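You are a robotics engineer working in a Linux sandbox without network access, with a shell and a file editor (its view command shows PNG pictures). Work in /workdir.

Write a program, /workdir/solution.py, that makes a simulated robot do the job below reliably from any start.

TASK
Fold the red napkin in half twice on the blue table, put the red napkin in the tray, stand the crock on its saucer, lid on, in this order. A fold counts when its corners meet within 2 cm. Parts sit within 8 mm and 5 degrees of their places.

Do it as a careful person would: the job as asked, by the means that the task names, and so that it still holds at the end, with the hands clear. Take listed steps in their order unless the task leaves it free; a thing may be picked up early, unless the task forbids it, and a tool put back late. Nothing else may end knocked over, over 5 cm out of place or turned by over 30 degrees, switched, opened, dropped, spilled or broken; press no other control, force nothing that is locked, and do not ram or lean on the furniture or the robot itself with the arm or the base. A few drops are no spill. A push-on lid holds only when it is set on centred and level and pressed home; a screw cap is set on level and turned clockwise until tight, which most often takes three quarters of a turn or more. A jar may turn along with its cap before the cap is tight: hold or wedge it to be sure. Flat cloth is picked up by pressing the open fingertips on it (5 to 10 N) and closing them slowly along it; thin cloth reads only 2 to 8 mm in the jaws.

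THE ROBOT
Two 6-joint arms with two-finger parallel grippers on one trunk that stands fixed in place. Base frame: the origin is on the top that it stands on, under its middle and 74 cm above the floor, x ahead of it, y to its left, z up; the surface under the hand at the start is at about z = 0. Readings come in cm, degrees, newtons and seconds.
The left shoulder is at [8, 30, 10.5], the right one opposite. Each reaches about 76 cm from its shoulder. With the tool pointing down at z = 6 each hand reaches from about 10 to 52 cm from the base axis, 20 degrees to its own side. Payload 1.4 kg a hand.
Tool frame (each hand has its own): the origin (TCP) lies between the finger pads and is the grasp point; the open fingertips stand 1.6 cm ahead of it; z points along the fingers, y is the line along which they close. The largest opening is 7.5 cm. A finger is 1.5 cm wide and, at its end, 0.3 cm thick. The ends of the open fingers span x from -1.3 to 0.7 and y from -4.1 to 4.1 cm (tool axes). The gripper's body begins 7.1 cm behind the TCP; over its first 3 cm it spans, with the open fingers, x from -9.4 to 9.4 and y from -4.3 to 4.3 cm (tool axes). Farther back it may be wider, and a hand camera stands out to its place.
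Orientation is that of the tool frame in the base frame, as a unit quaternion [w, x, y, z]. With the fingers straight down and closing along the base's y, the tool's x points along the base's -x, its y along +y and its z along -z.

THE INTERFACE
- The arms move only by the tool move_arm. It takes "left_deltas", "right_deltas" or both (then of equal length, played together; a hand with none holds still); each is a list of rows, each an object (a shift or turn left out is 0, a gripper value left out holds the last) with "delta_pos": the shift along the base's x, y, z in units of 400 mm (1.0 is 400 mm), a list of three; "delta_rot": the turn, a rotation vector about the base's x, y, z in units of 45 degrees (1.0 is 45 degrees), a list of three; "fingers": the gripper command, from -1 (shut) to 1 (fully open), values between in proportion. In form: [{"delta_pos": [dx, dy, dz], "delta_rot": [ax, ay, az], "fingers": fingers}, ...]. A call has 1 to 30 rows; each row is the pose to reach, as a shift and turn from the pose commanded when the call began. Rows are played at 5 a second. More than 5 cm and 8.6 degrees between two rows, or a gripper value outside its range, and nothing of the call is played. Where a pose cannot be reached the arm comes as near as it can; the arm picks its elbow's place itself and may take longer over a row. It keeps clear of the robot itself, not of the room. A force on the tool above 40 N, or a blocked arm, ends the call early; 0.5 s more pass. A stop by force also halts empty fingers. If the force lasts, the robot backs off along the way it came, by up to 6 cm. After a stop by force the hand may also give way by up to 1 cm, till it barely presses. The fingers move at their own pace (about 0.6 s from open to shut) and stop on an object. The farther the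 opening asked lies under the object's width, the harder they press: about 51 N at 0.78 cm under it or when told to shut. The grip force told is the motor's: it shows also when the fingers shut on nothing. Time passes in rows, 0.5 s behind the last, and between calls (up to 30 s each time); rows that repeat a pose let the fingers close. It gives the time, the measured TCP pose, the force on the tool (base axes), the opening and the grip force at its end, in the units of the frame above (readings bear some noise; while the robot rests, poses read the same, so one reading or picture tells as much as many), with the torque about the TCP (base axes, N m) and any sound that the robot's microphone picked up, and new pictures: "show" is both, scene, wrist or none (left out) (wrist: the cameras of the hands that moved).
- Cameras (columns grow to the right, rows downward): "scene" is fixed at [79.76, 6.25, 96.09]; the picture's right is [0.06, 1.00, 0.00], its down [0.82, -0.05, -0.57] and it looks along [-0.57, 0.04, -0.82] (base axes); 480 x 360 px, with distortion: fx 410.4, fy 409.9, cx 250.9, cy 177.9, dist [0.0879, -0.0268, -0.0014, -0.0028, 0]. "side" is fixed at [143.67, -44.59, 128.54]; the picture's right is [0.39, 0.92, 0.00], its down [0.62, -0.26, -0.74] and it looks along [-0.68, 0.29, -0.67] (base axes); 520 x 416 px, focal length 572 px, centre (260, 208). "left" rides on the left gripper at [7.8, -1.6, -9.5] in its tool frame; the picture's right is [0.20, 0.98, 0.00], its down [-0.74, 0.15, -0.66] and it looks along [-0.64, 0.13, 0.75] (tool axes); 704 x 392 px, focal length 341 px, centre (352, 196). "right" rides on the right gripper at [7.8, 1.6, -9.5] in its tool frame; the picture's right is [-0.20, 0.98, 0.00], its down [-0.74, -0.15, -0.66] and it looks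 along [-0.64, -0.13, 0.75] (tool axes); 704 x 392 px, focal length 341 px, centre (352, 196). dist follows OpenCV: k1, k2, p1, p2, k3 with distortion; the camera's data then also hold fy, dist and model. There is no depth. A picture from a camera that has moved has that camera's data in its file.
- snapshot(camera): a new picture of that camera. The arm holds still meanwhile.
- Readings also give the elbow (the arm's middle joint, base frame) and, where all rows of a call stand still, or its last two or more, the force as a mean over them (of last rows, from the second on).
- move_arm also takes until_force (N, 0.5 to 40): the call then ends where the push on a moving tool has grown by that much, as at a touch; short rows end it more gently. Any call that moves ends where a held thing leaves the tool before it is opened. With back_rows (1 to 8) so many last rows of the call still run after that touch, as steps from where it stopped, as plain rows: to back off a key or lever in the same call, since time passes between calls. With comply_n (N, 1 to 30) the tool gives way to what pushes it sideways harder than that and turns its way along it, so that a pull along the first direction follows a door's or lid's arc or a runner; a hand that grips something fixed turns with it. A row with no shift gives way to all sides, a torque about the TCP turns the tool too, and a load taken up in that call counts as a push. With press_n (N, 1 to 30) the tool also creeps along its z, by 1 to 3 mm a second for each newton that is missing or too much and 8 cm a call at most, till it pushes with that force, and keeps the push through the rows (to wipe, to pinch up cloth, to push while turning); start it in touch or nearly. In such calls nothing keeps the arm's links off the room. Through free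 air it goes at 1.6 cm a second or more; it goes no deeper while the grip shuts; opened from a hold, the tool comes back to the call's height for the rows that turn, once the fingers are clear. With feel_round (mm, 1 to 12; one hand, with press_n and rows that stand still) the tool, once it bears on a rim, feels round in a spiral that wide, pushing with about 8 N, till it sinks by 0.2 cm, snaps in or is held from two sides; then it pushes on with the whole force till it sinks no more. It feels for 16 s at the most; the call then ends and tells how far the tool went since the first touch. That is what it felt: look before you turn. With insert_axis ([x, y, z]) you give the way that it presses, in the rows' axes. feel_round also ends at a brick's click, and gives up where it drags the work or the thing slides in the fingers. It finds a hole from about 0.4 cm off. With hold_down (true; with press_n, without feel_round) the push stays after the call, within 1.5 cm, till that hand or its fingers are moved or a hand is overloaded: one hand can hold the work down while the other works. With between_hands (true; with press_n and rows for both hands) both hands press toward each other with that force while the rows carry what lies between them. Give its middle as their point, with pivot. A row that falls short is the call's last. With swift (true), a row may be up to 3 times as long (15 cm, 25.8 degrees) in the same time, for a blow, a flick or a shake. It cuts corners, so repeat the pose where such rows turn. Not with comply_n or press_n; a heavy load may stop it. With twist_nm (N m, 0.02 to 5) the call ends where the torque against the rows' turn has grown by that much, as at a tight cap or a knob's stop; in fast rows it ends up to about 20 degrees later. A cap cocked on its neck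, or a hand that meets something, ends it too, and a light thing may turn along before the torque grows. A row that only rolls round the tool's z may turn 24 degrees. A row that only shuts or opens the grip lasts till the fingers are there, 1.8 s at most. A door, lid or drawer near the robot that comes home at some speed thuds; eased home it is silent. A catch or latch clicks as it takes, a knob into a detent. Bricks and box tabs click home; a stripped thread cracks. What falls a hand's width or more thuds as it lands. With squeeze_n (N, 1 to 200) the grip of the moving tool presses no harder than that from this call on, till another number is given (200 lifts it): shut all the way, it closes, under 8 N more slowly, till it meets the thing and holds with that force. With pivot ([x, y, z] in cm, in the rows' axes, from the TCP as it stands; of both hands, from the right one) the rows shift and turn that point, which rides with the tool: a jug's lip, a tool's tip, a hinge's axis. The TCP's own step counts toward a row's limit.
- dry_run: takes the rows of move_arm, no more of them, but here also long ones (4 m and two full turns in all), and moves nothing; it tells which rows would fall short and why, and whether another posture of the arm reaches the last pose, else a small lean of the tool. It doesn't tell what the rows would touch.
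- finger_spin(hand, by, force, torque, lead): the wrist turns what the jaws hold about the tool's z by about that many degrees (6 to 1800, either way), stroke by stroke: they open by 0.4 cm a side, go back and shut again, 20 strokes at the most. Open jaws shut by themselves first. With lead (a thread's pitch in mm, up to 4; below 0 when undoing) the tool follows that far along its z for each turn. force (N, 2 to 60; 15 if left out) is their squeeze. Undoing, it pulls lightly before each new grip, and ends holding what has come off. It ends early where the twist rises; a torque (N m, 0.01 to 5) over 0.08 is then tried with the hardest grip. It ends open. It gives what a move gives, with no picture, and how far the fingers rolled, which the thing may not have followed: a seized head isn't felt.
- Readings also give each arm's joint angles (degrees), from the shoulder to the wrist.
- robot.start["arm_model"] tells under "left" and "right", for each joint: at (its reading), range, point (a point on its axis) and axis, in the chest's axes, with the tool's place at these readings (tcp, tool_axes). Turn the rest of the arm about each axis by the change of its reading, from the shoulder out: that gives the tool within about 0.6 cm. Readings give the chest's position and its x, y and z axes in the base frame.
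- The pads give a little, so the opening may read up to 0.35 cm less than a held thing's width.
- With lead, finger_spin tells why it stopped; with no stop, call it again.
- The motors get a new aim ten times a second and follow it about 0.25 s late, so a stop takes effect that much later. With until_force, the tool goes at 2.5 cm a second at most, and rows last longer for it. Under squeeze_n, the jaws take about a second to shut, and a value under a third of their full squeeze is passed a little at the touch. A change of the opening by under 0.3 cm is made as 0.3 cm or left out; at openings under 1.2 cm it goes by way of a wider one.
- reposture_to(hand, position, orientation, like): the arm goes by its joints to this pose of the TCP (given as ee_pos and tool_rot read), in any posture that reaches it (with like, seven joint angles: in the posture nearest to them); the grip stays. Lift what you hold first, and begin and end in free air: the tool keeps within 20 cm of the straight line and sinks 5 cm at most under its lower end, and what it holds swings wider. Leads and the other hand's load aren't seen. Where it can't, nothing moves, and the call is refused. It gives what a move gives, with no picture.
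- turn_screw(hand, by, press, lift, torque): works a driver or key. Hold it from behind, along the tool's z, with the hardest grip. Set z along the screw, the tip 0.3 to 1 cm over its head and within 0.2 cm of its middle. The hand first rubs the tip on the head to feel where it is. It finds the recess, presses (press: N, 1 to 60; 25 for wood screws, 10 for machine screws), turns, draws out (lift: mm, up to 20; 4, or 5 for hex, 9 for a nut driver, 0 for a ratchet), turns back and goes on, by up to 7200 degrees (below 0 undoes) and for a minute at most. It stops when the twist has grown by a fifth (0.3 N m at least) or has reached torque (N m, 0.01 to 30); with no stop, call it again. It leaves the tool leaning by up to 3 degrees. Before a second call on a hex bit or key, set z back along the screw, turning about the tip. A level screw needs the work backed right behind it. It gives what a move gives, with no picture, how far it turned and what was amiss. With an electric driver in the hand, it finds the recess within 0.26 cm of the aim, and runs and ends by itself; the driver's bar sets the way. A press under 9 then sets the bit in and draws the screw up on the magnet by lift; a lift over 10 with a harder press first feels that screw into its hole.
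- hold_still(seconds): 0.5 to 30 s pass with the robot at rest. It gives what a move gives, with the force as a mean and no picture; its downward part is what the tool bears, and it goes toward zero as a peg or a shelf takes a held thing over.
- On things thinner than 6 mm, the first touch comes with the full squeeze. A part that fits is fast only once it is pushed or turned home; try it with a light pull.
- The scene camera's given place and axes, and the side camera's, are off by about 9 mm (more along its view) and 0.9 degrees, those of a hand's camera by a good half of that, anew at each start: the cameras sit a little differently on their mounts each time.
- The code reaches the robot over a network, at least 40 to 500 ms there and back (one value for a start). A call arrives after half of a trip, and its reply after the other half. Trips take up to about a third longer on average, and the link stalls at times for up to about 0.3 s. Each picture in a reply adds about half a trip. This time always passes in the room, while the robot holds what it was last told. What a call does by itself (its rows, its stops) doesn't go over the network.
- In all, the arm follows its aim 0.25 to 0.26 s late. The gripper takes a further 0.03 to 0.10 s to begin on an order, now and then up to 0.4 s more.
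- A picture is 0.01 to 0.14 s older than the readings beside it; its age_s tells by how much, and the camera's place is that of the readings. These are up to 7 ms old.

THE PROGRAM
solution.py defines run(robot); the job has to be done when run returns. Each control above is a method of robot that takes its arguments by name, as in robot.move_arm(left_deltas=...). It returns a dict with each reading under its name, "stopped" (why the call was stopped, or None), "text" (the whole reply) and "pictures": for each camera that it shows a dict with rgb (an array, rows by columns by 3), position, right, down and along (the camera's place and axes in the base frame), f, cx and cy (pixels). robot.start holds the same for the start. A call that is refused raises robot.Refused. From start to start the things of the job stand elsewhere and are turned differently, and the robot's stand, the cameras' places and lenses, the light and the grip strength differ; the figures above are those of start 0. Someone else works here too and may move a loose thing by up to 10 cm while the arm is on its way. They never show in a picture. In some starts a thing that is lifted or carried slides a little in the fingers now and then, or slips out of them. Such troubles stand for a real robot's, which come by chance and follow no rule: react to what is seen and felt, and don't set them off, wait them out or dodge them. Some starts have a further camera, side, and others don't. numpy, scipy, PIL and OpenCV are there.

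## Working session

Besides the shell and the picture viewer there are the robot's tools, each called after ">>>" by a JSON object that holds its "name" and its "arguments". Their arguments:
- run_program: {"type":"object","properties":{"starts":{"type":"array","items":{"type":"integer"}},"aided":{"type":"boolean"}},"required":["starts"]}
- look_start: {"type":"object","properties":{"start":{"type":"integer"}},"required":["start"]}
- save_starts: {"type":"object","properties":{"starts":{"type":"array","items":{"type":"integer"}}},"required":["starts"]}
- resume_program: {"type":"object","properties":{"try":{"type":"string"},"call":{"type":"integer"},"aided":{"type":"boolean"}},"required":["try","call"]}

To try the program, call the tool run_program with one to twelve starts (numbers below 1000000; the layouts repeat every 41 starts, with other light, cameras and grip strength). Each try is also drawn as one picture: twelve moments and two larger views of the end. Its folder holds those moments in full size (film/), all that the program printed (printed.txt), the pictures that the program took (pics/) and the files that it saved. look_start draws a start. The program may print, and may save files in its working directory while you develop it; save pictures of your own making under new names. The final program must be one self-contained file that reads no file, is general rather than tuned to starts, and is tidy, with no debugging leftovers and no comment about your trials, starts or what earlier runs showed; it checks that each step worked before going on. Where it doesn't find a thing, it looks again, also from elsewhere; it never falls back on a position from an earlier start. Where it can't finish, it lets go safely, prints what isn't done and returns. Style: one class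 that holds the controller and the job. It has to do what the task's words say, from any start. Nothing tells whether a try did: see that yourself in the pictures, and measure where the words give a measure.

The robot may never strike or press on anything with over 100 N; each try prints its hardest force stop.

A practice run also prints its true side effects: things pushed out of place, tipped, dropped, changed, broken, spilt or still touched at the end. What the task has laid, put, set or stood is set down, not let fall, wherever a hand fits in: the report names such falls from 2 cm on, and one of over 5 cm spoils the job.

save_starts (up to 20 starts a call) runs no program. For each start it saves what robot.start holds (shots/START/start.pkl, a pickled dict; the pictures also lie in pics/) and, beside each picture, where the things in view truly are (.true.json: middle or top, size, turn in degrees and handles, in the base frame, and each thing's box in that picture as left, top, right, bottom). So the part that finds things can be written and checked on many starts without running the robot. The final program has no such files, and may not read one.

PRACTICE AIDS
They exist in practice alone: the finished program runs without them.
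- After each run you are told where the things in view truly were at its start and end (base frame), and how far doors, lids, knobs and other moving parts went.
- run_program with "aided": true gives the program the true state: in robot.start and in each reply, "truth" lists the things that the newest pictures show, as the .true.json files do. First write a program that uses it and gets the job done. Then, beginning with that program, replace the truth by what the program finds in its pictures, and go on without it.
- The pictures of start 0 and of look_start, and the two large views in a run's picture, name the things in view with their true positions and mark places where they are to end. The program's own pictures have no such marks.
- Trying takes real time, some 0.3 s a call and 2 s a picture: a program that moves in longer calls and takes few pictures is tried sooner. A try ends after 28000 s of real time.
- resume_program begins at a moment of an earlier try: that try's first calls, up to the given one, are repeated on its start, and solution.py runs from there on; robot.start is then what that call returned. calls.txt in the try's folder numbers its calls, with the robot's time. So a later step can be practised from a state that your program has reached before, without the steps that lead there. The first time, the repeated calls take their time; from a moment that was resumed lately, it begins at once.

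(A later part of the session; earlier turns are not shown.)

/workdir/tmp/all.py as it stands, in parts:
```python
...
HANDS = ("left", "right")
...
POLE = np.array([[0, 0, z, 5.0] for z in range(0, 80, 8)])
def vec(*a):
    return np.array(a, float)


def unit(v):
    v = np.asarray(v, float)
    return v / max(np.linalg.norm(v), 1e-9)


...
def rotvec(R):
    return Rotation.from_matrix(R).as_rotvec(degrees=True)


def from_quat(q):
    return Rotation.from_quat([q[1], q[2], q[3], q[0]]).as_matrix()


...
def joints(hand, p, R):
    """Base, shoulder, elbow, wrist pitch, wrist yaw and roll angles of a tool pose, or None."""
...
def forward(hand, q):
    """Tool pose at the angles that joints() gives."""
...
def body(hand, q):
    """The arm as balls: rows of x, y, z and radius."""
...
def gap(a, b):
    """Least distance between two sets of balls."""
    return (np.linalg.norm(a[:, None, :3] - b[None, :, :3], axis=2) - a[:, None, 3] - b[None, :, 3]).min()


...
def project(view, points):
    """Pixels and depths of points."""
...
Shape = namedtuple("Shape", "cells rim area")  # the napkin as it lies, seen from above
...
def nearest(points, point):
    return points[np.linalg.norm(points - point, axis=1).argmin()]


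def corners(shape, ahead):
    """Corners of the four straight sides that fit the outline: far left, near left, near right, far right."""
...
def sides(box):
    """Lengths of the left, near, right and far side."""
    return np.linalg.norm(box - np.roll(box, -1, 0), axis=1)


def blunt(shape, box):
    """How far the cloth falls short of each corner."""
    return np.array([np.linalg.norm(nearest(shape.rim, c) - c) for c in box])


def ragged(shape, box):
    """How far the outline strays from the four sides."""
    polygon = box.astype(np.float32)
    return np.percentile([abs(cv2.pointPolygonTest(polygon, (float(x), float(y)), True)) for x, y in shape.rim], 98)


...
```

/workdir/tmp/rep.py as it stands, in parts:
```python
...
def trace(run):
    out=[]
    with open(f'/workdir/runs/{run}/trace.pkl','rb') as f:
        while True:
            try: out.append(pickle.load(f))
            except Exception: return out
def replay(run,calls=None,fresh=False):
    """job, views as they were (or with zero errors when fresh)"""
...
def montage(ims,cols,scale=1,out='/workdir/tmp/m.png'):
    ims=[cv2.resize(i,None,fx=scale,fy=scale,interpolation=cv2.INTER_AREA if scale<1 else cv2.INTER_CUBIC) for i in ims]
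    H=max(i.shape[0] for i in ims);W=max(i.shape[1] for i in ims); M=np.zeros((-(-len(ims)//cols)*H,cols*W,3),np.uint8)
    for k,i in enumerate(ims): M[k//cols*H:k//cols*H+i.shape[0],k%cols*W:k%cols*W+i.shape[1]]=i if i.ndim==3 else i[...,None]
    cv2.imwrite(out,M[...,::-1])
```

```bash
cd /workdir; grep -rh "out of reach" runs/0*/printed.txt runs/0*/log.txt 2>/dev/null | awk '{print length, $0}' | sort -rn | head -5 | cut -c1-900; grep -n "would meet" runs/014_start*/log.txt | cut -c1-250; python3 - <<'E'
exec(open('/workdir/tmp/rep.py').read())
for t in trace('014_start1'):
    if t[0]=='move' and t[1]==193: print({k:v for k,v in t[3].items() if k!='truth'})
E
```

```text
2150 {'stopped': None, 'time': 2.3, 'left_ee_pos': [39.0, 29.42, 14.62], 'left_tool_rot': [-0.015, -0.001, 1.0, -0.006], 'left_force': [-1.2, 0.8, -0.8], 'left_wrist_torque': [-0.01, -0.02, -0.05], 'left_width': 7.5, 'left_gripper_force': 0.0, 'left_joint angles': [0.6, 25.2, 0.0, 69.2, 87.3, 89.3, 0.7], 'left_elbow': [19.2, 29.89, 34.39], 'left hand out of reach, approached as far as the arm can': 'row 7 (row 7: joint 4 at its end (1 is at the shoulder); short by 0.6 cm and 0.0 degrees)', 'right_ee_pos': [39.81, -29.45, 14.99], 'right_tool_rot': [-0.002, 0.0, 1.0, 0.006], 'right_force': [1.0, 0.3, -0.4], 'right_wrist_torque': [-0.04, 0.02, -0.08], 'right_width': 7.5, 'right_gripper_force': 0.1, 'right_joint angles': [0.5, 25.9, 0.0, 67.0, 87.3, 89.3, 0.6], 'right_elbow': [19.5, -29.89, 34.32], 'right hand out of reach, approached as far as the arm can': 'row 7 (row 7: joint 4 at its end
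451 [13 12s]    ! move_arm ['left hand out of reach, approached as far as the arm can: row 4 (row 4: the arm would meet the other arm; short by 1.6 cm and 11.0 degrees)', 'right hand out of reach, approached as far as the arm can: row 4 (row 4: the arm would meet the other arm; short by 1.7 cm and 11.0 degrees)', 'stops so far: 1', 'stopped in row 5 (left hand): the arm was blocked (arm near the other arm); the commanded pose is now the measured one']
308 [74 143s]    ! move_arm ['right hand out of reach, approached as far as the arm can: row 4 (row 4: the arm would meet the other arm; short by 1.2 cm and 6.0 degrees)', 'stops so far: 1', 'stopped in row 4 (left hand): the arm was blocked (arm near the other arm); the commanded pose is now the measured one']
217 [48 74s]    ! move_arm ['right hand out of reach, approached as far as the arm can: row 1 (row 1: the arm would meet the other arm; short by 2.0 cm and 0.0 degrees)', 'the right forearm leant on something, up to 5 N']
216 [122 208s]    ! move_arm ['left hand out of reach, approached as far as the arm can: row 8 (row 8: joint 4 at its end (1 is at the shoulder); short by 4.8 cm and 9.0 degrees)', 'stops so far: 2, the hardest at 40 N']
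runs/014_start11/log.txt:65:[170 304s]       ! move_arm ['left hand out of reach, approached as far as the arm can: row 11 (row 11: the arm would meet the other arm; short by 0.4 cm and 2.0 degrees)']
runs/014_start13/log.txt:114:[288 530s]       ! move_arm ['left hand out of reach, approached as far as the arm can: row 12 (row 12: the arm would meet the other arm; short by 0.4 cm and 3.0 degrees)']
runs/014_start19/log.txt:14:[50 84s]       ! move_arm ["left hand out of reach, approached as far as the arm can: row 15 (row 15: the arm would meet the robot's body; short by 2.7 cm and 2.0 degrees)"]
runs/014_start19/log.txt:57:[175 293s]       ! move_arm ["left hand out of reach, approached as far as the arm can: row 15 (row 15: the arm would meet the robot's body; short by 2.3 cm and 1.0 degrees)"]
runs/014_start19/log.txt:65:[193 326s]       ! move_arm ["left hand out of reach, approached as far as the arm can: row 17 (row 17: the arm would meet the robot's body; short by 0.9 cm and 1.0 degrees)"]
runs/014_start19/log.txt:70:[195 332s]      ! move_arm ["left hand out of reach, approached as far as the arm can: row 2 (row 2: the arm would meet the robot's body; short by 0.8 cm and 4.0 degrees)"]
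runs/014_start22/log.txt:21:[69 111s]       ! move_arm ["left hand out of reach, approached as far as the arm can: row 14 (row 14: the arm would meet the robot's body; short by 0.3 cm and 0.0 degrees)"]
runs/014_start22/log.txt:82:[214 386s]       ! move_arm ["left hand out of reach, approached as far as the arm can: row 14 (row 14: the arm would meet the robot's body; short by 0.7 cm and 1.0 degrees)"]
runs/014_start3/log.txt:38:[109 214s]       ! move_arm ["left hand out of reach, approached as far as the arm can: row 14 (row 14: the arm would meet the robot's body; short by 0.7 cm and 1.0 degrees)"]
runs/014_start3/log.txt:73:[208 406s]       ! move_arm ["left hand out of reach, approached as far as the arm can: row 14 (row 14: the arm would meet the robot's body; short by 0.4 cm and 0.0 degrees)"]
{'stopped': None, 'time': 332.0, 'left_ee_pos': [29.02, 40.9, 36.33], 'left_tool_rot': [0.417, -0.162, 0.891, 0.074], 'left_force': [1.5, -0.1, 0.1], 'left_mean force': [0.59, -1.21, 0.23], 'left_wrist_torque': [0.04, -0.02, 0.1], 'left_width': 4.0, 'left_gripper_force': 0.0, 'left_joint angles': [-28.6, -17.8, 0.0, 70.9, 77.0, 83.7, -5.1], 'left_elbow': [0.7, 27.11, 35.59], 'right_ee_pos': [36.64, -75.37, 5.67], 'right_tool_rot': [0.226, 0.416, 0.874, -0.114], 'right_force': [0.6, 0.1, -0.2], 'right_mean force': [-0.32, 0.02, -0.24], 'right_wrist_torque': [0.0, -0.01, -0.05], 'right_width': 3.15, 'right_gripper_force': 0.0, 'right_joint angles': [-56.2, 48.0, 0.0, 54.3, 48.4, 88.1, -4.8], 'right_elbow': [18.0, -47.99, 28.21], 'right hand out of reach, approached as far as the arm can': "row 1 (row 1: the arm can't take that pose from this posture; short by 0.0 cm and 4.0 degrees)", "right joints allow a turn about the tool's z of": [120.0, -110.0], 'chest position': [0.01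, -0.02, 10.49], 'chest axes': [[1.0, 0.0, 0.0], [0.0, 1.0, 0.0], [0.0, 0.0, 1.0]]}
```

```bash
cd /workdir; cat > tmp/sync.py <<'E'
exec(open('/workdir/tmp/rep.py').read())
import re
for run in sorted(os.listdir('/workdir/runs')):
    if run[:3] not in sys.argv[1:]: continue
    M=[t for t in trace(run) if t[0]=='move']
    ev=[(i,h) for i,t in enumerate(M) for h in HANDS if any(k.startswith(h+' hand out') for k in t[3]) and not t[3]['stopped']]
    def lag(t,h):
        p,R=forward(h,t[2][h]); return np.r_[vec(*t[3][h+'_ee_pos'])-p, rotvec(from_quat(t[3][h+'_tool_rot'])@R.T)]
    for i,h in ev:
        free=lambda ts:[lag(t,h) for t in ts if t[2][h] is not None and t[3][h+'_ee_pos'][2]>12]
        nxt=min([k for k,hh in ev if k>i and hh==h]+[k for k in range(i+1,len(M)) if M[k][3]['stopped']]+[i+70])
        a,b=free(M[max(0,i-40):i]),free(M[i+1:nxt])
        if len(b)>3: print(run,M[i][1],h,[v for k,v in M[i][3].items() if k.startswith(h+' hand out')][0][-60:],'\n    before',np.round(np.median(a,0),1),'after',np.round(np.median(b,0),1),len(b),'at',np.round(lag(M[i],h),1))
E
python3 tmp/sync.py 014
```

```text
014_start1 136 left hat pose from this posture; short by 0.0 cm and 6.0 degrees) 
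    before [-0.1 -0.3 -0.3  0.7  0.1  0.2] after [-1.1  2.1 -1.2 -0.1 -0.2  0.5] 56 at [ 1.1 -2.1  1.4 -5.9 -2.4 -0.2]
014_start11 170 left m would meet the other arm; short by 0.4 cm and 2.0 degrees) 
    before [-0.3 -0.3 -0.9 -0.7  0.7 -1.1] after [ 0.3  0.3 -0.2  0.5  0.7  0.8] 30 at [ -4.3  -6.2 -17.9  18.   22.8  -5.4]
014_start13 288 left m would meet the other arm; short by 0.4 cm and 3.0 degrees) 
    before [ 0.2 -0.3 -0.3  0.2  0.7  0.1] after [ 0.3 -0.1  0.1  0.8  0.5  0.6] 65 at [ -8.9  -2.9 -19.   15.3  21.9 -23.1]
014_start19 50 left ould meet the robot's body; short by 2.7 cm and 2.0 degrees) 
    before [ 0.  -0.  -0.1 -0.3 -0.  -0.2] after [ 0.1  0.6 -0.3  0.7 -0.5 -0.1] 22 at [ 2.1 -0.5  1.6 -0.5 -1.  -0. ]
014_start19 175 left ould meet the robot's body; short by 2.3 cm and 1.0 degrees) 
    before [ 0.2  0.4 -0.3  0.6 -0.5 -0.4] after [-0.   0.6 -0.5  0.2  0.1 -1.3] 7 at [ 1.9 -0.6  1.6 -1.8 -1.5 -0.4]
014_start19 195 left ould meet the robot's body; short by 0.8 cm and 4.0 degrees) 
    before [ 0.   0.4 -0.4  0.2 -0.6 -0.8] after [ 0.   0.3  0.1  1.2 -0.3 -0. ] 62 at [-0.1  1.3 -6.6  4.3 -9.3 -0.4]
014_start19 220 right end (1 is at the shoulder); short by 4.2 cm and 9.0 degrees) 
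    before [-0.4 -1.5 -0.6 -0.2  1.3 -0.4] after [-0.3  0.2  0.2  0.1  0.4 -0.3] 12 at [  0.1 -29.5  10.7 -35.4 -40.7 -11.3]
014_start22 69 left ould meet the robot's body; short by 0.3 cm and 0.0 degrees) 
    before [ 0.2 -0.1 -0.   0.1 -0.1 -0. ] after [-0.1 -0.5 -0.2 -0.2  0.1  0. ] 32 at [ 0.4  0.3  0.5  0.2 -0.  -0.2]
014_start22 214 left ould meet the robot's body; short by 0.7 cm and 1.0 degrees) 
    before [ 0.1 -0.7 -0.2 -0.9 -0.  -0.3] after [ 0.3 -0.1 -0.2  0.7  0.8  1.1] 53 at [ 0.7 -0.7  0.5 -2.2 -0.9  0.4]
014_start3 109 left ould meet the robot's body; short by 0.7 cm and 1.0 degrees) 
    before [ 0.2 -0.1 -0.1 -0.   0.2 -0. ] after [ 0.2  0.1 -0.2  0.1 -0.4 -0.1] 28 at [ 0.5 -0.2  0.6  0.1 -0.2 -0.1]
014_start3 208 left ould meet the robot's body; short by 0.4 cm and 0.0 degrees) 
    before [ 0.4  0.1 -0.1 -0.3 -0.4 -0.5] after [ 0.2  0.5 -0.4  1.   0.6  0.8] 53 at [ 0.4 -0.6  0.4 -2.1 -0.1  0.3]
014_start5 203 right hat pose from this posture; short by 0.0 cm and 3.0 degrees) 
    before [ 0.1 -0.1 -0.4 -0.4  0.2 -0.1] after [ 0.6  0.6  0.  -0.2  0.4  0.1] 12 at [-0.6 -0.7 -0.3 -1.7  2.6  0. ]
```

```bash
cd /workdir; python3 - <<'E'
exec(open('/workdir/tmp/rep.py').read())
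for run,c in (('014_start22',69),('014_start22',214),('014_start3',109),('014_start3',208),('014_start19',50),('014_start19',193),('014_start19',195),('014_start11',170),('014_start13',288),('014_start19',220)):
    for t in trace(run):
        if t[0]=='move' and t[1]==c:
            s=t[3]; q={h:joints(h,vec(*s[h+'_ee_pos']),from_quat(s[h+'_tool_rot'])) for h in HANDS}
            print(run,c,*[f"{h} {s[h+'_ee_pos']} q {np.round(q[h])} aim {np.round(forward(h,t[2][h])[0])} w {s[h+'_width']}" for h in HANDS],'gap %.1f'%gap(body('left',q['left']),body('right',q['right'])), 'self %.1f pole %.1f'%(gap(body('left',q['left'])[7:],np.vstack([body('left',q['left'])[:2],[6,30,4,5]])),gap(body('left',q['left'])[2:],POLE)),sep='\n   ')
E
sed -n 58,66p runs/014_start11/log.txt | cut -c1-170; sed -n 108,115p runs/014_start13/log.txt | cut -c1-170
```

```text
014_start22
   69
   left [21.33, 29.17, 5.78] q [  0. -15. 133.  62.  -7.  16.] aim [21. 29.  5.] w 0.09
   right [20.77, -12.57, 5.2] q [ 50. -14. 133.  44.  -2.   4.] aim [ 21. -12.   5.] w 0.18
   gap 30.1
   self -0.0 pole 19.8
014_start22
   214
   left [21.56, 27.11, 5.78] q [ -4. -14. 132.  62.  -9.  11.] aim [21. 28.  5.] w 0.23
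   right [20.82, -10.05, 5.59] q [ 53. -12. 131.  41.  -1.   7.] aim [ 21. -11.   5.] w 0.17
   gap 26.5
   self -0.3 pole 20.1
014_start3
   109
   left [22.34, 31.34, 5.76] q [  7. -19. 135.  58.  -7.  20.] aim [22. 32.  5.] w 0.1
   right [17.94, -12.34, 4.98] q [ 56. -16. 135.  46.  -0.   2.] aim [ 18. -12.   5.] w 0.05
   gap 32.0
   self -0.3 pole 18.9
014_start3
   208
   left [22.11, 29.51, 5.55] q [  2. -17. 134.  59.  -8.  15.] aim [22. 30.  5.] w 0.19
   right [18.36, -9.76, 5.47] q [ 58. -14. 133.  42.  -0.   4.] aim [ 18. -11.   5.] w 0.19
   gap 28.7
   self -0.7 pole 19.5
014_start19
   50
   left [20.08, 36.79, 6.9] q [ 27. -24. 135.  61.  -7.  23.] aim [18. 37.  5.] w 0.2
   right [16.72, -1.12, 6.25] q [ 68.  -1. 121.  38.   0.  11.] aim [17. -2.  6.] w 0.16
   gap 22.6
   self 0.0 pole 15.7
014_start19
   193
   left [19.23, 30.54, 3.37] q [  4.  -2. 132.  64.  -2.   2.] aim [19. 31.  3.] w 0.23
   right [16.61, 5.09, 4.66] q [ 72.  10. 112.  33.  -2.  15.] aim [17.  4.  4.] w 0.17
   gap 16.7
   self -0.1 pole 20.6
014_start19
   195
   left [20.33, 32.1, 5.59] q [  5. -11. 132.  64.   2.   3.] aim [20. 31. 12.] w 4.03
   right [16.04, 2.89, 3.88] q [ 72.  10. 113.  37.  -2.  15.] aim [17.  5.  5.] w 0.17
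   gap 17.6
   self 0.1 pole 19.5
014_start11
   170
   left [36.84, -6.77, 16.74] q [-50.  36.  48.  70.   3. -16.] aim [41. -1. 35.] w 0.16
   right [26.05, -13.89, 17.42] q [ 39.  -8. 100.  72.  -2.   8.] aim [ 42. -15.  34.] w 0.18
   gap 1.2
   self 17.3 pole 13.5
014_start13
   288
   left [33.22, 6.72, 14.1] q [-39.  11.  88.  62.  -1. -12.] aim [42. 10. 33.] w 0.19
   right [25.61, -1.67, 15.39] q [56.  8. 89. 64. -4.  9.] aim [41. -0. 35.] w 0.19
   gap 0.8
   self 11.0 pole 16.8
014_start19
   220
   left [30.14, 39.04, 37.67] q [ 20. -15.  65.  79.   0.   1.] aim [30. 39. 38.] w 4.0
   right [38.5, -31.83, 29.11] q [-12.   7.  60.  86.  16.   5.] aim [38. -2. 18.] w 0.0
   gap 49.2
   self 10.9 pole 18.1
[158 284s]   < lay_out 29.29
[158 284s]   let_go {'left': '[25.3, 13.6, 1.0]'}
[158 284s]      nap held [[29.1, 19.0, 0.1], [39.6, -5.6, 1.8], [25.9, -13.9, 1.4], [37.5, 7.9, 1.4]] 0.39 3.1 sides 26.8 24.7 | 16.0 14.0 diag 33.1 13.7
[164 290s]   map area 409 box [[31.2, 20.8], [19.5, 13.0], [23.1, -15.2], [40.9, -6.6]] sides [14.05 28.46 19.75 29.06] blunt [4.45 2.73 2.38 1.09] ragged 3.65
[164 290s]      nap  [[27.6, 18.3, 0.1], [39.6, -5.8, 1.8], [26.0, -14.1, 1.4], [37.1, 7.4, 1.4]] 0.41 3.7 sides 27.0 24.2 | 15.9 14.5 diag 32.5 13.4
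[169 304s]   pinch left [39.1, -5.6] at [38.93 -6.76  0.5 ] op 4.0 y [0.9, -0.4, -0.0] z [-0.2, -0.5, -0.8] w 0.16 corner 1 at 1.3
[169 304s]   > lay_out 14.82
[170 304s]       ! move_arm ['left hand out of reach, approached as far as the arm can: row 11 (row 11: the arm would meet the other arm; short by 0.4 cm and 2.0 degrees)
[174 316s]   < lay_out 18.86
[275 508s]   let_go {'left': '[26.1, 30.4, 3.4]'}
[275 508s]      nap held [[34.7, 7.0, 0.8], [26.8, 0.4, 1.2], [29.7, 17.5, 0.1], [22.1, 30.9, 3.9]] 0.24 6.0 sides 10.3 15.9 | 17.4 27.2 diag 11.7 31.0
[281 514s]   map area 301 box [[26.5, 27.3], [19.2, 24.2], [19.9, -3.9], [38.5, -2.4]] sides [ 7.91 28.09 18.73 32.04] blunt [0.86 2.15 2.46 8.65] ragged 4.97
[281 514s]      nap  [[35.0, 6.0, 0.8], [27.0, -0.2, 0.8], [29.1, 16.1, 0.1], [24.0, 27.1, 0.1]] 0.26 5.9 sides 10.1 12.1 | 16.4 23.8 diag 11.7 27.5
[287 530s]   pinch left [34.1, 6.1] at [34.05  5.04  0.57] op 4.0 y [0.9, -0.3, -0.0] z [-0.2, -0.6, -0.8] w 0.19 corner 0 at 0.7
[287 530s]   > lay_out 10.80
[288 530s]       ! move_arm ['left hand out of reach, approached as far as the arm can: row 12 (row 12: the arm would meet the other arm; short by 0.4 cm and 3.0 degrees)
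[293 544s]   < lay_out 18.40
```

```bash
cd /workdir; grep -n "def fold2" -A48 dev/x6.py dev/x7.py | cut -d- -f3- | head -90; cat tmp/mock.py tmp/mockall.sh
```

```text
"""Kinematic dry run of the whole job on the layouts' true places."""
exec(open('/workdir/tmp/rep.py').read())
import traceback, time
def fake_places(j,s):
    T=things(s)
    for n in RIMS: j.places[n]=vec(*T[NAMES[n]]['centre'][:2],0)
    j.places['tray']=vec(*T['tray']['centre'][:2],T['tray']['yaw'],-0.5)
    j.places['napkin']=vec(*T['red napkin']['centre'][:2],0)
    t=([v for k,v in T.items() if 'table' in k]+[dict(top=[T['tray']['centre'][0]-18.5,T['tray']['centre'][1]-35],yaw=90)])[0]; xy=plane(MAP_ORIGIN,MAP_STEP,MAP_SHAPE,0)[...,:2]
    c=t.get('centre') or t.get('top'); loc=np.abs((xy-c[:2])@turn(UP,t['yaw'])[:2,:2]); j.top=((loc[...,0]<69)&(loc[...,1]<36.5)).astype(np.uint8)
class MockRobot:
    class Refused(Exception): pass
    def __init__(s):
        st=pickle.load(open('/workdir/shots/0/start.pkl','rb')); s.start={k:v for k,v in st.items() if k!='pictures'}; s.st=dict(s.start); s.notes=[]; s.stage=''; s.t=0; s.thick=0.2
    def move_arm(s,swift=False,**kw):
        st=dict(s.st,stopped=None,text=''); n=0; tracks={}
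        for h in HANDS:
            p0,R0=vec(*s.st[h+'_ee_pos']),from_quat(s.st[h+'_tool_rot']); rows=kw.get(h+'_deltas'); tracks[h]=[joints(h,p0,R0)]
            if not rows: continue
            pp,RR=p0,R0; n=len(rows); tracks[h]=[]
            for r in rows:
                p=p0+40*vec(*r['delta_pos']); R=Rotation.from_rotvec(45*vec(*r['delta_rot']),degrees=True).as_matrix()@R0
                k=3 if swift else 1
                if np.linalg.norm(p-pp)>5*k or np.linalg.norm(rotvec(R@RR.T))>8.6*k: s.notes.append((s.stage,'ROW',h,np.linalg.norm(p-pp).round(1),np.linalg.norm(rotvec(R@RR.T)).round(1)))
                assert -1<=r['fingers']<=1
                pp,RR=p,R; q=joints(h,p,R); tracks[h].append(q)
                if slack(q)<-1: s.notes.append((s.stage,'limit',h,np.round(q).tolist()))
                if not unhindered(h,q): s.notes.append((s.stage,'self',h))
            st[h+'_ee_pos']=p.tolist(); st[h+'_tool_rot']=to_quat(R); w=(r['fingers']+1)*3.75
            st[h+'_width']=w if w>0 else (s.st[h+'_width'] if s.st[h+'_width']<0.1 or s.st[h+'_width']==s.thick else (s.thick if p[2]<3 or s.thick>0.3 and p[2]<12 else 0))
        g=min(gap(body('left',tracks['left'][min(i,len(tracks['left'])-1)]),body('right',tracks['right'][min(i,len(tracks['right'])-1)])) for i in range(n))
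        if g<APART-1: s.notes.append((s.stage,'gap',round(g,1)))
        s.t+=0.2*n+0.9; s.st=st; return st
def poly(P):
    P=np.array(P)[:,:2]; pts=plane(P.mean(0)-40,CELL,(CELLS,CELLS),0)[...,:2]; m=np.zeros((CELLS,CELLS),np.uint8)
    cv2.fillPoly(m,[np.round((P-pts[0,0])/CELL).astype(np.int32)[:,::-1]],1); return shape_of(pts,m)
class Mock(Job):
    def look(s,name): return None
    def command(s,hand,p,R):
        try: return super().command(hand,p,R)
        except Unfinished:
            raise Unfinished(f"reach {hand} {p} r {np.linalg.norm(p[:2]-BASE[hand]):.0f} az {heading(p[:2]-BASE[hand]):.0f} y {R[:,1]} z {R[:,2]}")
    def survey(s): s.swing(REST)
    def locate(s,name,hand):
        s.visit({hand:s.lookout(hand,outline(name,s.places[name])[::4],0.0)},0.0); return s.places[name]
    def rect(s,c,a,b,R=None):
        R=s.axes if R is None else R
        return [c+R@vec(u*a/2,v*b/2,0) for u,v in ((1,1),(-1,1),(-1,-1),(1,-1))]
    def map_napkin(s,hands,guess,matters=None,sharp=0):
        hand=min(hands,key=lambda h: np.linalg.norm(guess.mean(0)[:2]-BASE[h])); s.visit({hand:s.lookout(hand,guess,0.0)},0.0)
        F=s.far; k=s.script.pop(0)
        if k=='heap':
            if np.linalg.norm(s.places['napkin'][:2]-BASE[s.near])>57: s.script.insert(0,'heap'); P=ring(s.places['napkin'],8); s.places['napkin']=s.middle; return poly(P)
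            return poly(ring(s.places['napkin'],8)*1+np.random.default_rng(0).normal(0,.3,(48,3)))
        if k=='drag': return poly([s.at(-4,-20,0,F),s.at(6,0,0,F),s.at(1,10,0,F),s.at(-8,0,0,F)])
        if k=='tri': return poly([s.at(-13,-18,0,F),s.at(8,0,0,F),s.at(-13,18,0,F)])
        if k=='near': return poly(s.rect(s.at(1,0,0,F),28,31))
        if k=='flat': return poly(s.rect(s.middle,31,31))
        if k=='half': return poly(s.rect(s.middle,15.4,31))
        if k=='quarter': return poly(s.rect(guess.mean(0),15.4,15.4))
        if k=='tray': return poly(s.rect(vec(*s.places['tray'][:2],0),15.4,15.4,turn(UP,s.places['tray'][2])))
    def stretch(s,middle,turns,span):
        span=38 if s.script[0]=='tri' else 28
        s.carry({h:[middle+s.axes[:,1]*side*(span+2)/2] for h,side in zip(HANDS,(1,-1))},turns); return span
    def move(s,name,goal):
        s.robot.thick={'crock':0.45,'lid':2.2}[name]; s.robot.notes.append((name,s.plan_move(name,goal)))
        r=super().move(name,goal); s.robot.thick=0.2; return r
    def trail(s,ends,way):
        super().trail(ends,way)
    def let_go(s,hands,opening=4.0):
        if opening==3.0: s.robot.notes.append((s.robot.stage,'slant',[round(math.degrees(math.acos(min(1,-s.pose(h)[1][2,2])))) for h in hands]))
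        super().let_go(hands,opening)
def staged(name):
    inner=getattr(Mock,name)
    def call(s,*a,**k):
        old,s.robot.stage=s.robot.stage,name
        r=inner(s,*a,**k); s.robot.stage=old; return r
    setattr(Mock,name,call)
for n in ('spread','open_out','lay_again','lay_out','fold_once','fold_again','to_tray','stack','make_way','map_napkin','locate','lift_heap','take'): staged(n)
measure=lambda views,name,place: np.array(place)
if __name__=='__main__':
  for s in map(int,sys.argv[1:]):
    r=MockRobot(); j=Mock(r); t0=time.time()
    try: fake_places(j,s)
    except Exception as e: print(s,'no shot'); continue
    j.script=['heap','drag','tri','near','near','flat','half','quarter','tray']; err=''; room=0
    try:
        j.prepare()
        sq=np.array([j.at(u,v,0,'left')[:2] for u in np.linspace(-15.6,15.6,17) for v in np.linspace(-15.6,15.6,17)]); room=j.clearance(sq).min()
        j.to_tray(j.fold_again(j.fold_once(j.spread()))); j.stack('crock','saucer',WELL); j.stack('lid','crock',SEAT); j.swing(REST)
    except Unfinished as e: err='UNFINISHED '+r.stage+' '+str(e)+' '+' < '.join(f.name for f in traceback.extract_tb(e.__traceback__)[::-1] if f.name!='call')
    notes=[]
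    for n in r.notes:
        if n[:2] not in [m[:2] for m in notes]: notes.append(n)
    print(s,j.middle[:2],round(heading(j.axes[:,0])),j.near[0],f'room {room:.1f} t {r.t:.0f} cpu {time.time()-t0:.0f}',err,' '.join(' '.join(map(str,n)).replace("'",'')+';' for n in notes),flush=True)
cd /workdir; (python3 tmp/mock.py $(seq 0 2 38) > tmp/ma.txt 2>&1 & sleep 1; python3 tmp/mock.py $(seq 1 2 39) > tmp/mb.txt 2>&1; wait); sort -n tmp/ma.txt tmp/mb.txt | sed 's/fold_once slant \[[23][0-9], [23][0-9]\];//; s/fold_again slant \[[23][0-9]\];//; s/to_tray slant \[[23][0-9]\];//; s/  */ /g; s/, /,/g' | cut -c1-230
```

```bash
cd /workdir; grep -n "^def " dev/x6.py dev/x7.py; sed -n 1,200p dev/x7.py | cut -c1-190 | head -110
```

```text
dev/x6.py:2:def experiment(j):
dev/x7.py:3:def experiment(j):


def experiment(j):
    k = resume(j)
    N, F = j.near, j.far
    for h in HANDS:
        if j.holds(h): j.let_go([h])
    shape = j.map_napkin([F, N], disc(j.middle, 19)); box = shape.corners(); picture(j, shape, "end", box); j.nap()
    order = lambda box: {(h, u): box[np.argmax((box - box.mean(0)) @ (j.at(u, 1, 0, h) - j.middle)[:2])] for h in HANDS for u in (-1, 1)}
    truth = lambda: np.array(j.truth["red napkin"]["own_corners"])
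    box = truth()[:, :2]
    K = order(box)
    j.swing(dict(REST))
    grips, goals = {}, {}
    opening = (4.5, 6.0)[k % 2]
    for h, variant in zip(HANDS, ((0, 1), (2, 0))[k % 2]):
        ahead, side = unit(K[h, 1] - K[h, -1]), unit(K[OTHER[h], -1] - K[h, -1])
        u, v, across = [(1.2, 1.2, ahead + side), (2.0, 2.0, ahead + side), (1.0, 1.2, ahead)][variant]
        p = K[h, -1] + u * ahead + v * side
        goals[h] = K[h, 1] - u * ahead + v * side
        grips[h] = (p, j.stance(h, p, unit(across), opening, keen=3))
        j.log("stance", h, variant, opening, grips[h][1][:, 1], grips[h][1][:, 2], unit(across))
    spots = j.pinch(grips, opening)
    j.look("left"); j.look("right"); j.look("scene")
    j.log("TAKE fold", spots, offs(j, "left"), offs(j, "right")); j.nap()
    arc = ((0.15, 7), (0.4, 12), (0.65, 11), (0.9, 4.5))
    ways = {h: [vec(*(spots[h][:2] + (goals[h] - spots[h][:2]) * s), z) for s, z in arc + ((1, 1.5),)] for h in HANDS}
    j.carry(ways, {h: grips[h][1] for h in HANDS}, step=2.5)
    j.settle({h: (ways[h][-1] - 1.6 * j.pose(h)[1][:, 2], j.true(h, j.aimed(h))[1]) for h in HANDS}, tries=2)
    j.log("placed", [j.tip(h) for h in HANDS], [w[-1] for w in ways.values()]); j.nap(); j.look("left"); j.look("right")
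    j.let_go(HANDS, 3.0); j.look("left"); j.look("right"); j.nap()
    shape = j.map_napkin([F, N], disc(j.at(7, 0, 0, F), 16)); box = shape.corners(); picture(j, shape, "fold1", box)
    j.log("FOLD1", shape.area(), np.round(box, 1).tolist()); j.nap()
    j.swing({F: REST[F]})
    K = order(box)
    a, b = (0.55 * K[h, 1] + 0.45 * K[h, -1] for h in HANDS)
    way = unit(b - a)
    inset, opening = 1.5, 6.0
    R = j.stance(N, a + inset * way, way, opening, keen=3)
    spot = j.pinch({N: (a + inset * way, R)}, opening)[N]
    j.look(N)
    j.log("TAKE fold2", spot, R[:, 1], R[:, 2], j.width(N)); j.nap()
    goal = b - inset * way
    path = [vec(*(spot[:2] + (goal - spot[:2]) * s), z) for s, z in arc + ((1, 2.0),)]
    j.carry({N: path[:3]}, {N: R}, step=2.5); j.nap(); j.look("scene"); j.look(N)
    j.carry({N: path[3:]}, {N: R}, step=2.0)
    j.settle({N: (path[-1] - 1.6 * j.pose(N)[1][:, 2], j.true(N, j.aimed(N))[1])}, tries=2)
    j.log("placed", j.tip(N), path[-1]); j.nap(); j.look(N)
    j.let_go([N], 3.0); j.nap()
    shape = j.map_napkin([N, F], disc((b + box.mean(0)) / 2, 11)); box = shape.corners(); picture(j, shape, "fold2", box)
    j.log("FOLD2", shape.area(), np.round(box, 1).tolist()); j.nap()
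```

```bash
cd /workdir; cat > tmp/flat.py <<'E'
exec(open('/workdir/tmp/rep.py').read())
for run in sorted(os.listdir('/workdir/runs')):
    if run[:3] not in sys.argv[1:]: continue
    T=trace(run); Z=[t[2] for t in T if t[0]=='zone']
    for t in T:
        if t[0]!='shape' or not t[3]: continue
        sh=Shape(*t[2])
        if sh.area<600: continue
        box=corners(sh,Z[0]['axes'][:,0]); C=np.array(t[3]['own_corners'])
        far=box[0]-box[3]; back=vec(-far[1],far[0])/np.linalg.norm(far); d=(sh.rim-box[0])@back
        part=Shape(sh.cells,sh.rim[d<19],0)
        ang=[90-math.degrees(math.acos(unit(box[1]-box[0])@-unit(far))),90-math.degrees(math.acos(unit(box[2]-box[3])@unit(far)))]
        e=[nearest(C[:,:2],box[k])-box[k] for k in (0,3)]
        print(run[9:],t[1],t[3]['lies_open'],'sides',sides(box).round(1),'blunt',blunt(sh,box)[[0,3]].round(1),'ang',np.round(ang),'rag %.1f'%ragged(part,box),'err',np.round([[x@back,x@unit(far)] for x in e],1).tolist())
E
python3 tmp/flat.py 014
```

```text
0 94 0.69 sides [31.2 30.9 18.6 29.1] blunt [0.2 1.5] ang [ 4. -4.] rag 3.1 err [[-0.0, 0.2], [-0.2, 0.2]]
1 82 0.65 sides [30.8 29.5 26.8 31.9] blunt [2.8 1. ] ang [4. 1.] rag 7.7 err [[2.2, -2.8], [-0.3, 0.8]]
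1 111 0.85 sides [27.2 31.2 28.4 30.7] blunt [0.4 1.1] ang [-1. -0.] rag 0.4 err [[0.1, 0.3], [0.4, 0.4]]
1 123 0.85 sides [26.6 31.2 27.9 30.9] blunt [0.2 0.8] ang [-1.  0.] rag 0.5 err [[-0.3, 0.3], [0.6, 0.6]]
1 145 0.83 sides [28.7 27.4 27.7 32.2] blunt [1.8 1.8] ang [3. 7.] rag 1.1 err [[2.3, -1.4], [0.8, 1.3]]
1 158 0.83 sides [28.9 27.7 26.9 31.8] blunt [2.1 1. ] ang [3. 6.] rag 0.9 err [[2.3, -1.2], [0.5, 1.1]]
11 79 0.66 sides [20.2 31.2 23.3 30.8] blunt [0.7 0.7] ang [-2.  1.] rag 0.8 err [[0.2, -0.4], [0.4, -0.2]]
11 104 0.66 sides [18.8 31.  24.6 30.6] blunt [0.5 1.5] ang [-2.  2.] rag 1.0 err [[0.3, -0.2], [1.4, -0.5]]
13 54 0.58 sides [31.2 33.2 22.2 33.1] blunt [0.6 3.7] ang [-2.  6.] rag 9.8 err [[-0.0, -0.3], [1.8, 5.0]]
13 92 0.76 sides [21.8 31.6 28.6 31.2] blunt [0.7 0.5] ang [ 2. -1.] rag 0.4 err [[0.5, -0.3], [0.7, -0.2]]
13 102 0.76 sides [21.9 31.2 26.8 31.8] blunt [0.7 0.6] ang [ 3. -0.] rag 0.5 err [[0.3, -0.4], [0.5, 0.2]]
13 159 0.58 sides [31.7 37.9 31.6 29.4] blunt [1.4 0.9] ang [-15.  -1.] rag 13.2 err [[3.6, -1.2], [0.7, 0.3]]
13 176 0.87 sides [27.2 31.2 30.9 31.4] blunt [2.3 0.2] ang [ 3. -2.] rag 1.0 err [[2.5, -2.8], [0.5, -0.1]]
13 186 0.88 sides [27.7 30.7 28.5 32. ] blunt [2.5 0.2] ang [ 3. -1.] rag 1.1 err [[2.5, -3.0], [0.2, 0.3]]
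13 263 0.66 sides [26.4 29.2 23.4 29.7] blunt [2.1 0.8] ang [ 7. -6.] rag 1.9 err [[1.3, -1.5], [1.1, -0.7]]
19 199 0.89 sides [28.7 31.1 28.3 31.1] blunt [1.9 0.1] ang [ 4. -4.] rag 1.7 err [[1.6, -2.4], [-0.3, -1.0]]
19 209 0.89 sides [28.5 31.3 28.2 31.2] blunt [2.  0.7] ang [ 1. -1.] rag 1.3 err [[1.4, -1.9], [0.1, -0.4]]
2 79 0.86 sides [27.9 30.9 27.4 31.4] blunt [0.9 0.3] ang [ 2. -1.] rag 0.5 err [[0.2, -0.8], [0.0, -0.5]]
2 87 0.88 sides [27.6 31.1 28.7 31.8] blunt [0.6 0.3] ang [1. 0.] rag 0.4 err [[0.4, -0.6], [0.1, 0.3]]
2 109 0.86 sides [26.  30.8 28.5 31.6] blunt [0.6 0.7] ang [1. 1.] rag 0.4 err [[0.1, -0.6], [0.5, 0.8]]
2 216 0.75 sides [25.3 31.5 25.6 31.6] blunt [1.5 0.4] ang [ 2. -2.] rag 1.1 err [[0.9, -1.5], [0.2, -0.4]]
2 226 0.8 sides [25.  30.9 27.8 32. ] blunt [1.5 0.4] ang [2. 1.] rag 0.7 err [[0.6, -1.6], [0.2, -0.1]]
22 56 0.59 sides [22.1 35.3 29.6 38.6] blunt [10.  15.4] ang [-6. 13.] rag 9.2 err [[16.8, -1.4], [-1.3, 20.0]]
22 94 0.7 sides [25.2 29.4 27.1 26.7] blunt [1.6 0.4] ang [-5. -1.] rag 1.0 err [[4.4, -0.7], [0.2, -0.1]]
22 111 0.78 sides [30.3 29.2 25.2 31.5] blunt [1.7 1.8] ang [4. 1.] rag 1.1 err [[1.5, -1.1], [0.9, 0.6]]
22 121 0.81 sides [29.2 29.4 25.2 31.4] blunt [1.6 1.4] ang [4. 0.] rag 2.1 err [[1.7, -1.1], [0.7, 0.5]]
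22 143 0.8 sides [27.6 30.9 24.3 31.8] blunt [1.6 0.7] ang [ 3. -1.] rag 0.7 err [[1.7, -1.1], [-0.1, 0.3]]
22 165 0.86 sides [26.4 31.7 27.7 31.9] blunt [0.6 0.7] ang [ 2. -1.] rag 0.5 err [[-0.0, -0.6], [-0.2, 0.4]]
22 185 0.84 sides [27.3 31.5 26.1 31.9] blunt [1.6 0.4] ang [ 4. -3.] rag 0.7 err [[1.7, -1.2], [-0.8, 0.4]]
22 245 0.6 sides [26.1 23.8 24.6 33.1] blunt [1.  2.6] ang [-0. 23.] rag 4.3 err [[-0.1, -0.3], [1.3, 3.1]]
29 77 0.74 sides [25.8 32.1 22.8 30.5] blunt [0.7 0.5] ang [-1. -2.] rag 0.4 err [[0.5, 0.5], [0.2, 0.2]]
29 94 0.58 sides [25.4 29.1 26.7 28.4] blunt [6.9 0.7] ang [-4.  2.] rag 5.9 err [[7.2, -8.2], [0.3, 0.6]]
29 154 0.83 sides [26.4 29.5 28.7 31.9] blunt [0.9 1. ] ang [-1.  5.] rag 0.5 err [[0.9, -0.9], [0.2, 0.9]]
29 162 0.85 sides [27.  29.9 28.  31. ] blunt [0.7 0.6] ang [-2.  4.] rag 0.5 err [[0.9, -0.5], [-0.1, 0.4]]
29 241 0.89 sides [24.6 32.3 33.  34.4] blunt [1.2 0.5] ang [3. 3.] rag 1.7 err [[0.4, -2.7], [1.0, 0.7]]
29 249 0.9 sides [25.8 31.4 31.9 31.4] blunt [0.4 1.2] ang [-2.  2.] rag 1.9 err [[0.1, -0.2], [0.6, 0.2]]
3 55 0.59 sides [30.1 32.3 26.2 32.1] blunt [0.7 3.6] ang [-1.  2.] rag 10.4 err [[0.3, -0.0], [2.7, 3.3]]
3 78 0.85 sides [26.  31.6 29.4 30.9] blunt [0.7 0.2] ang [ 2. -2.] rag 0.5 err [[0.1, -0.3], [0.1, -1.1]]
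3 88 0.85 sides [26.4 30.9 27.7 31.6] blunt [0.7 0.4] ang [ 2. -1.] rag 0.3 err [[0.2, -0.3], [-0.2, -0.3]]
5 59 0.67 sides [31.7 34.8 21.6 27.7] blunt [0.4 1.3] ang [ -3. -10.] rag 7.4 err [[-0.8, -0.3], [1.8, -0.2]]
5 83 0.75 sides [31.4 28.8 23.4 32.8] blunt [0.9 2.7] ang [-1. 15.] rag 4.4 err [[-1.0, -0.9], [1.0, 2.3]]
6 66 0.4 sides [16.1 46.9 20.1 44.9] blunt [2.1 8. ] ang [-8.  1.] rag 6.5 err [[6.4, -15.7], [0.5, 9.2]]
6 113 0.69 sides [32.7 26.9 26.3 33. ] blunt [1.8 1.9] ang [ 4. 10.] rag 7.2 err [[0.1, -1.7], [1.5, 1.9]]
6 144 0.96 sides [31.4 31.7 31.1 30.8] blunt [1.4 0.2] ang [ 2. -3.] rag 0.6 err [[1.5, -1.1], [-0.1, -0.5]]
6 169 0.78 sides [27.6 27.7 28.4 27.7] blunt [0.1 1.1] ang [-2.  2.] rag 0.4 err [[0.4, -2.9], [0.4, 0.6]]
6 246 0.81 sides [32.1 25.3 26.  31.5] blunt [1.1 3.2] ang [12.  0.] rag 1.8 err [[1.0, -0.3], [3.3, 4.3]]
6 254 0.83 sides [31.8 25.3 26.6 31.8] blunt [1.4 3.3] ang [12.  0.] rag 1.9 err [[1.0, -0.6], [3.2, 4.4]]
9 204 0.78 sides [28.8 28.1 22.3 31.7] blunt [1.  0.6] ang [ 9. -0.] rag 0.7 err [[0.7, -0.4], [0.3, 0.1]]
9 232 0.84 sides [26.2 32.2 26.  32. ] blunt [2.1 0.5] ang [-1.  0.] rag 1.3 err [[2.7, -2.8], [-0.0, 0.1]]
9 264 0.84 sides [26.3 31.3 26.1 31.9] blunt [1.1 1.1] ang [ 2. -0.] rag 0.8 err [[0.5, -1.2], [0.7, 0.3]]
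```

```bash
cd /workdir; cat > tmp/crop.py <<'E'
import sys
exec(open('/workdir/tmp/rep.py').read())
# crop.py SIZEcm run:from:to:corner ... : close crops round a true corner from all hand pictures
ims=[]; size=float(sys.argv[1])
for arg in sys.argv[2:]:
    run,a,b,k=arg.split(':'); j,V=replay(run,range(int(a),int(b)+1))
    for v in V:
        if v['name'] not in HANDS: continue
        C=np.array(v['truth']['red napkin']['own_corners']); c=C[int(k)] if k!='m' else C.mean(0)
        uv,d=project(v,c[None]); u,w=uv[0]
        if not(10<u<694 and 10<w<380 and d[0]>3): continue
        r=size/2*341/d[0]; M=np.array([[120/r,0,120-u*120/r],[0,120/r,120-w*120/r]])
        im=cv2.warpAffine(v['rgb'],M,(240,240),flags=cv2.INTER_CUBIC); cv2.circle(im,(120,120),3,(0,255,255),1)
        cv2.putText(im,f"{run[9:]}:{v['call']} z{c[2]}",(3,14),0,.45,(255,255,0)); ims.append(im)
montage(ims[:24],6)
E
rm -f tmp/m.png; python3 tmp/crop.py 14 014_start13:150:186:3 014_start19:195:209:3 014_start9:225:232:3 014_start6:138:144:1 014_start22:136:143:3; grep -n "pinch\|let_go\|nap " runs/014_start13/log.txt | sed -n 38,56p | cut -c1-190
```

```text
74:[193 346s]   pinch right [52.2, -0.3] at [52.84  0.55  0.56] op 4.0 y [-0.7, 0.7, 0.0] z [0.3, 0.3, -0.9] w 0.0 corner 2 at 3.6
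75:[193 346s]   pinch left [49.5, 28.0] at [49.37 27.79  0.09] op 4.0 y [0.7, 0.7, -0.0] z [0.1, -0.1, -1.0] w 0.23 corner 3 at 1.6
76:[200 361s]   pinch right [51.4, 0.4] at [52.11  1.04  0.56] op 5.5 y [-0.7, 0.7, 0.0] z [0.3, 0.3, -0.9] w 0.0 corner 2 at 5.7
82:[204 369s]  let_go {'left': '[35.0, 24.9, 3.4]'}
83:[204 369s]     nap held [[39.0, 25.0, 0.1], [48.3, 14.8, 2.7], [44.4, 32.3, 0.3], [34.3, 25.0, 5.0]] 0.25 5.3 sides 14.0 13.3 | 18.1 6.8 diag 9.1 17.5
86:[212 379s]     nap  [[39.0, 25.0, 0.1], [48.3, 14.8, 2.7], [44.4, 32.3, 0.3], [31.9, 23.7, 2.8]] 0.26 5.3 sides 14.0 15.4 | 18.1 7.7 diag 9.1 18.7
88:[219 394s]   pinch left [33.3, 22.8] at [33.66 22.83  0.03] op 4.0 y [1.0, 0.1, 0.0] z [0.0, 0.0, -1.0] w 0.3 corner 3 at 1.6
90:[225 406s]      nap  [[24.0, 20.6, 0.1], [46.9, 17.8, 0.6], [30.5, 22.3, 0.1], [34.2, 34.8, 8.7]] 0.37 10.7 sides 23.1 15.6 | 17.0 19.5 diag 6.7 22.7
91:[232 422s]   pinch right [45.8, 14.4] at [46.47 15.35  1.04] op 4.0 y [-0.5, 0.9, 0.0] z [0.5, 0.3, -0.8] w 0.27 corner 1 at 4.8
94:[238 435s]   let_go {'left': '[26.1, 29.0, 1.6]'}
95:[238 435s]      nap held [[35.3, 7.4, 0.2], [31.2, 2.4, 1.1], [44.9, 16.3, 1.2], [24.8, 29.0, 1.7]] 0.43 5.7 sides 6.5 23.8 | 19.5 24.1 diag 13.1 27.4
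97:[244 442s]      nap  [[35.1, 6.6, 0.2], [30.8, 1.6, 0.2], [44.4, 15.0, 1.0], [27.0, 29.2, 2.6]] 0.44 5.5 sides 6.6 22.5 | 19.1 24.1 diag 12.6 28.0
98:[250 457s]   pinch left [43.5, 14.4] at [43.4  14.65  0.06] op 4.0 y [1.0, 0.1, 0.0] z [0.0, 0.0, -1.0] w 0.19 corner 2 at 1.4
101:[255 470s]   let_go {'left': '[26.2, 25.4, 1.6]'}
102:[255 470s]      nap held [[41.3, -8.1, 3.0], [30.3, 2.0, 0.1], [26.3, 25.4, 3.1], [49.2, 19.8, 1.1]] 0.66 5.3 sides 15.2 23.7 | 23.9 29.1 diag 36.7 26.0
104:[263 479s]      nap  [[41.4, -8.1, 2.9], [30.1, 1.8, 0.1], [27.1, 23.2, 3.6], [48.8, 19.9, 1.1]] 0.66 5.2 sides 15.3 22.1 | 21.9 29.0 diag 34.4 26.0
105:[269 494s]   pinch left [48.0, 15.6] at [48.12 15.87  0.1 ] op 4.0 y [1.0, -0.1, 0.0] z [0.0, 0.0, -1.0] w 0.11 corner 3 at 3.9
108:[275 508s]   let_go {'left': '[26.1, 30.4, 3.4]'}
109:[275 508s]      nap held [[34.7, 7.0, 0.8], [26.8, 0.4, 1.2], [29.7, 17.5, 0.1], [22.1, 30.9, 3.9]] 0.24 6.0 sides 10.3 15.9 | 17.4 27.2 diag 11.7 31.0
```

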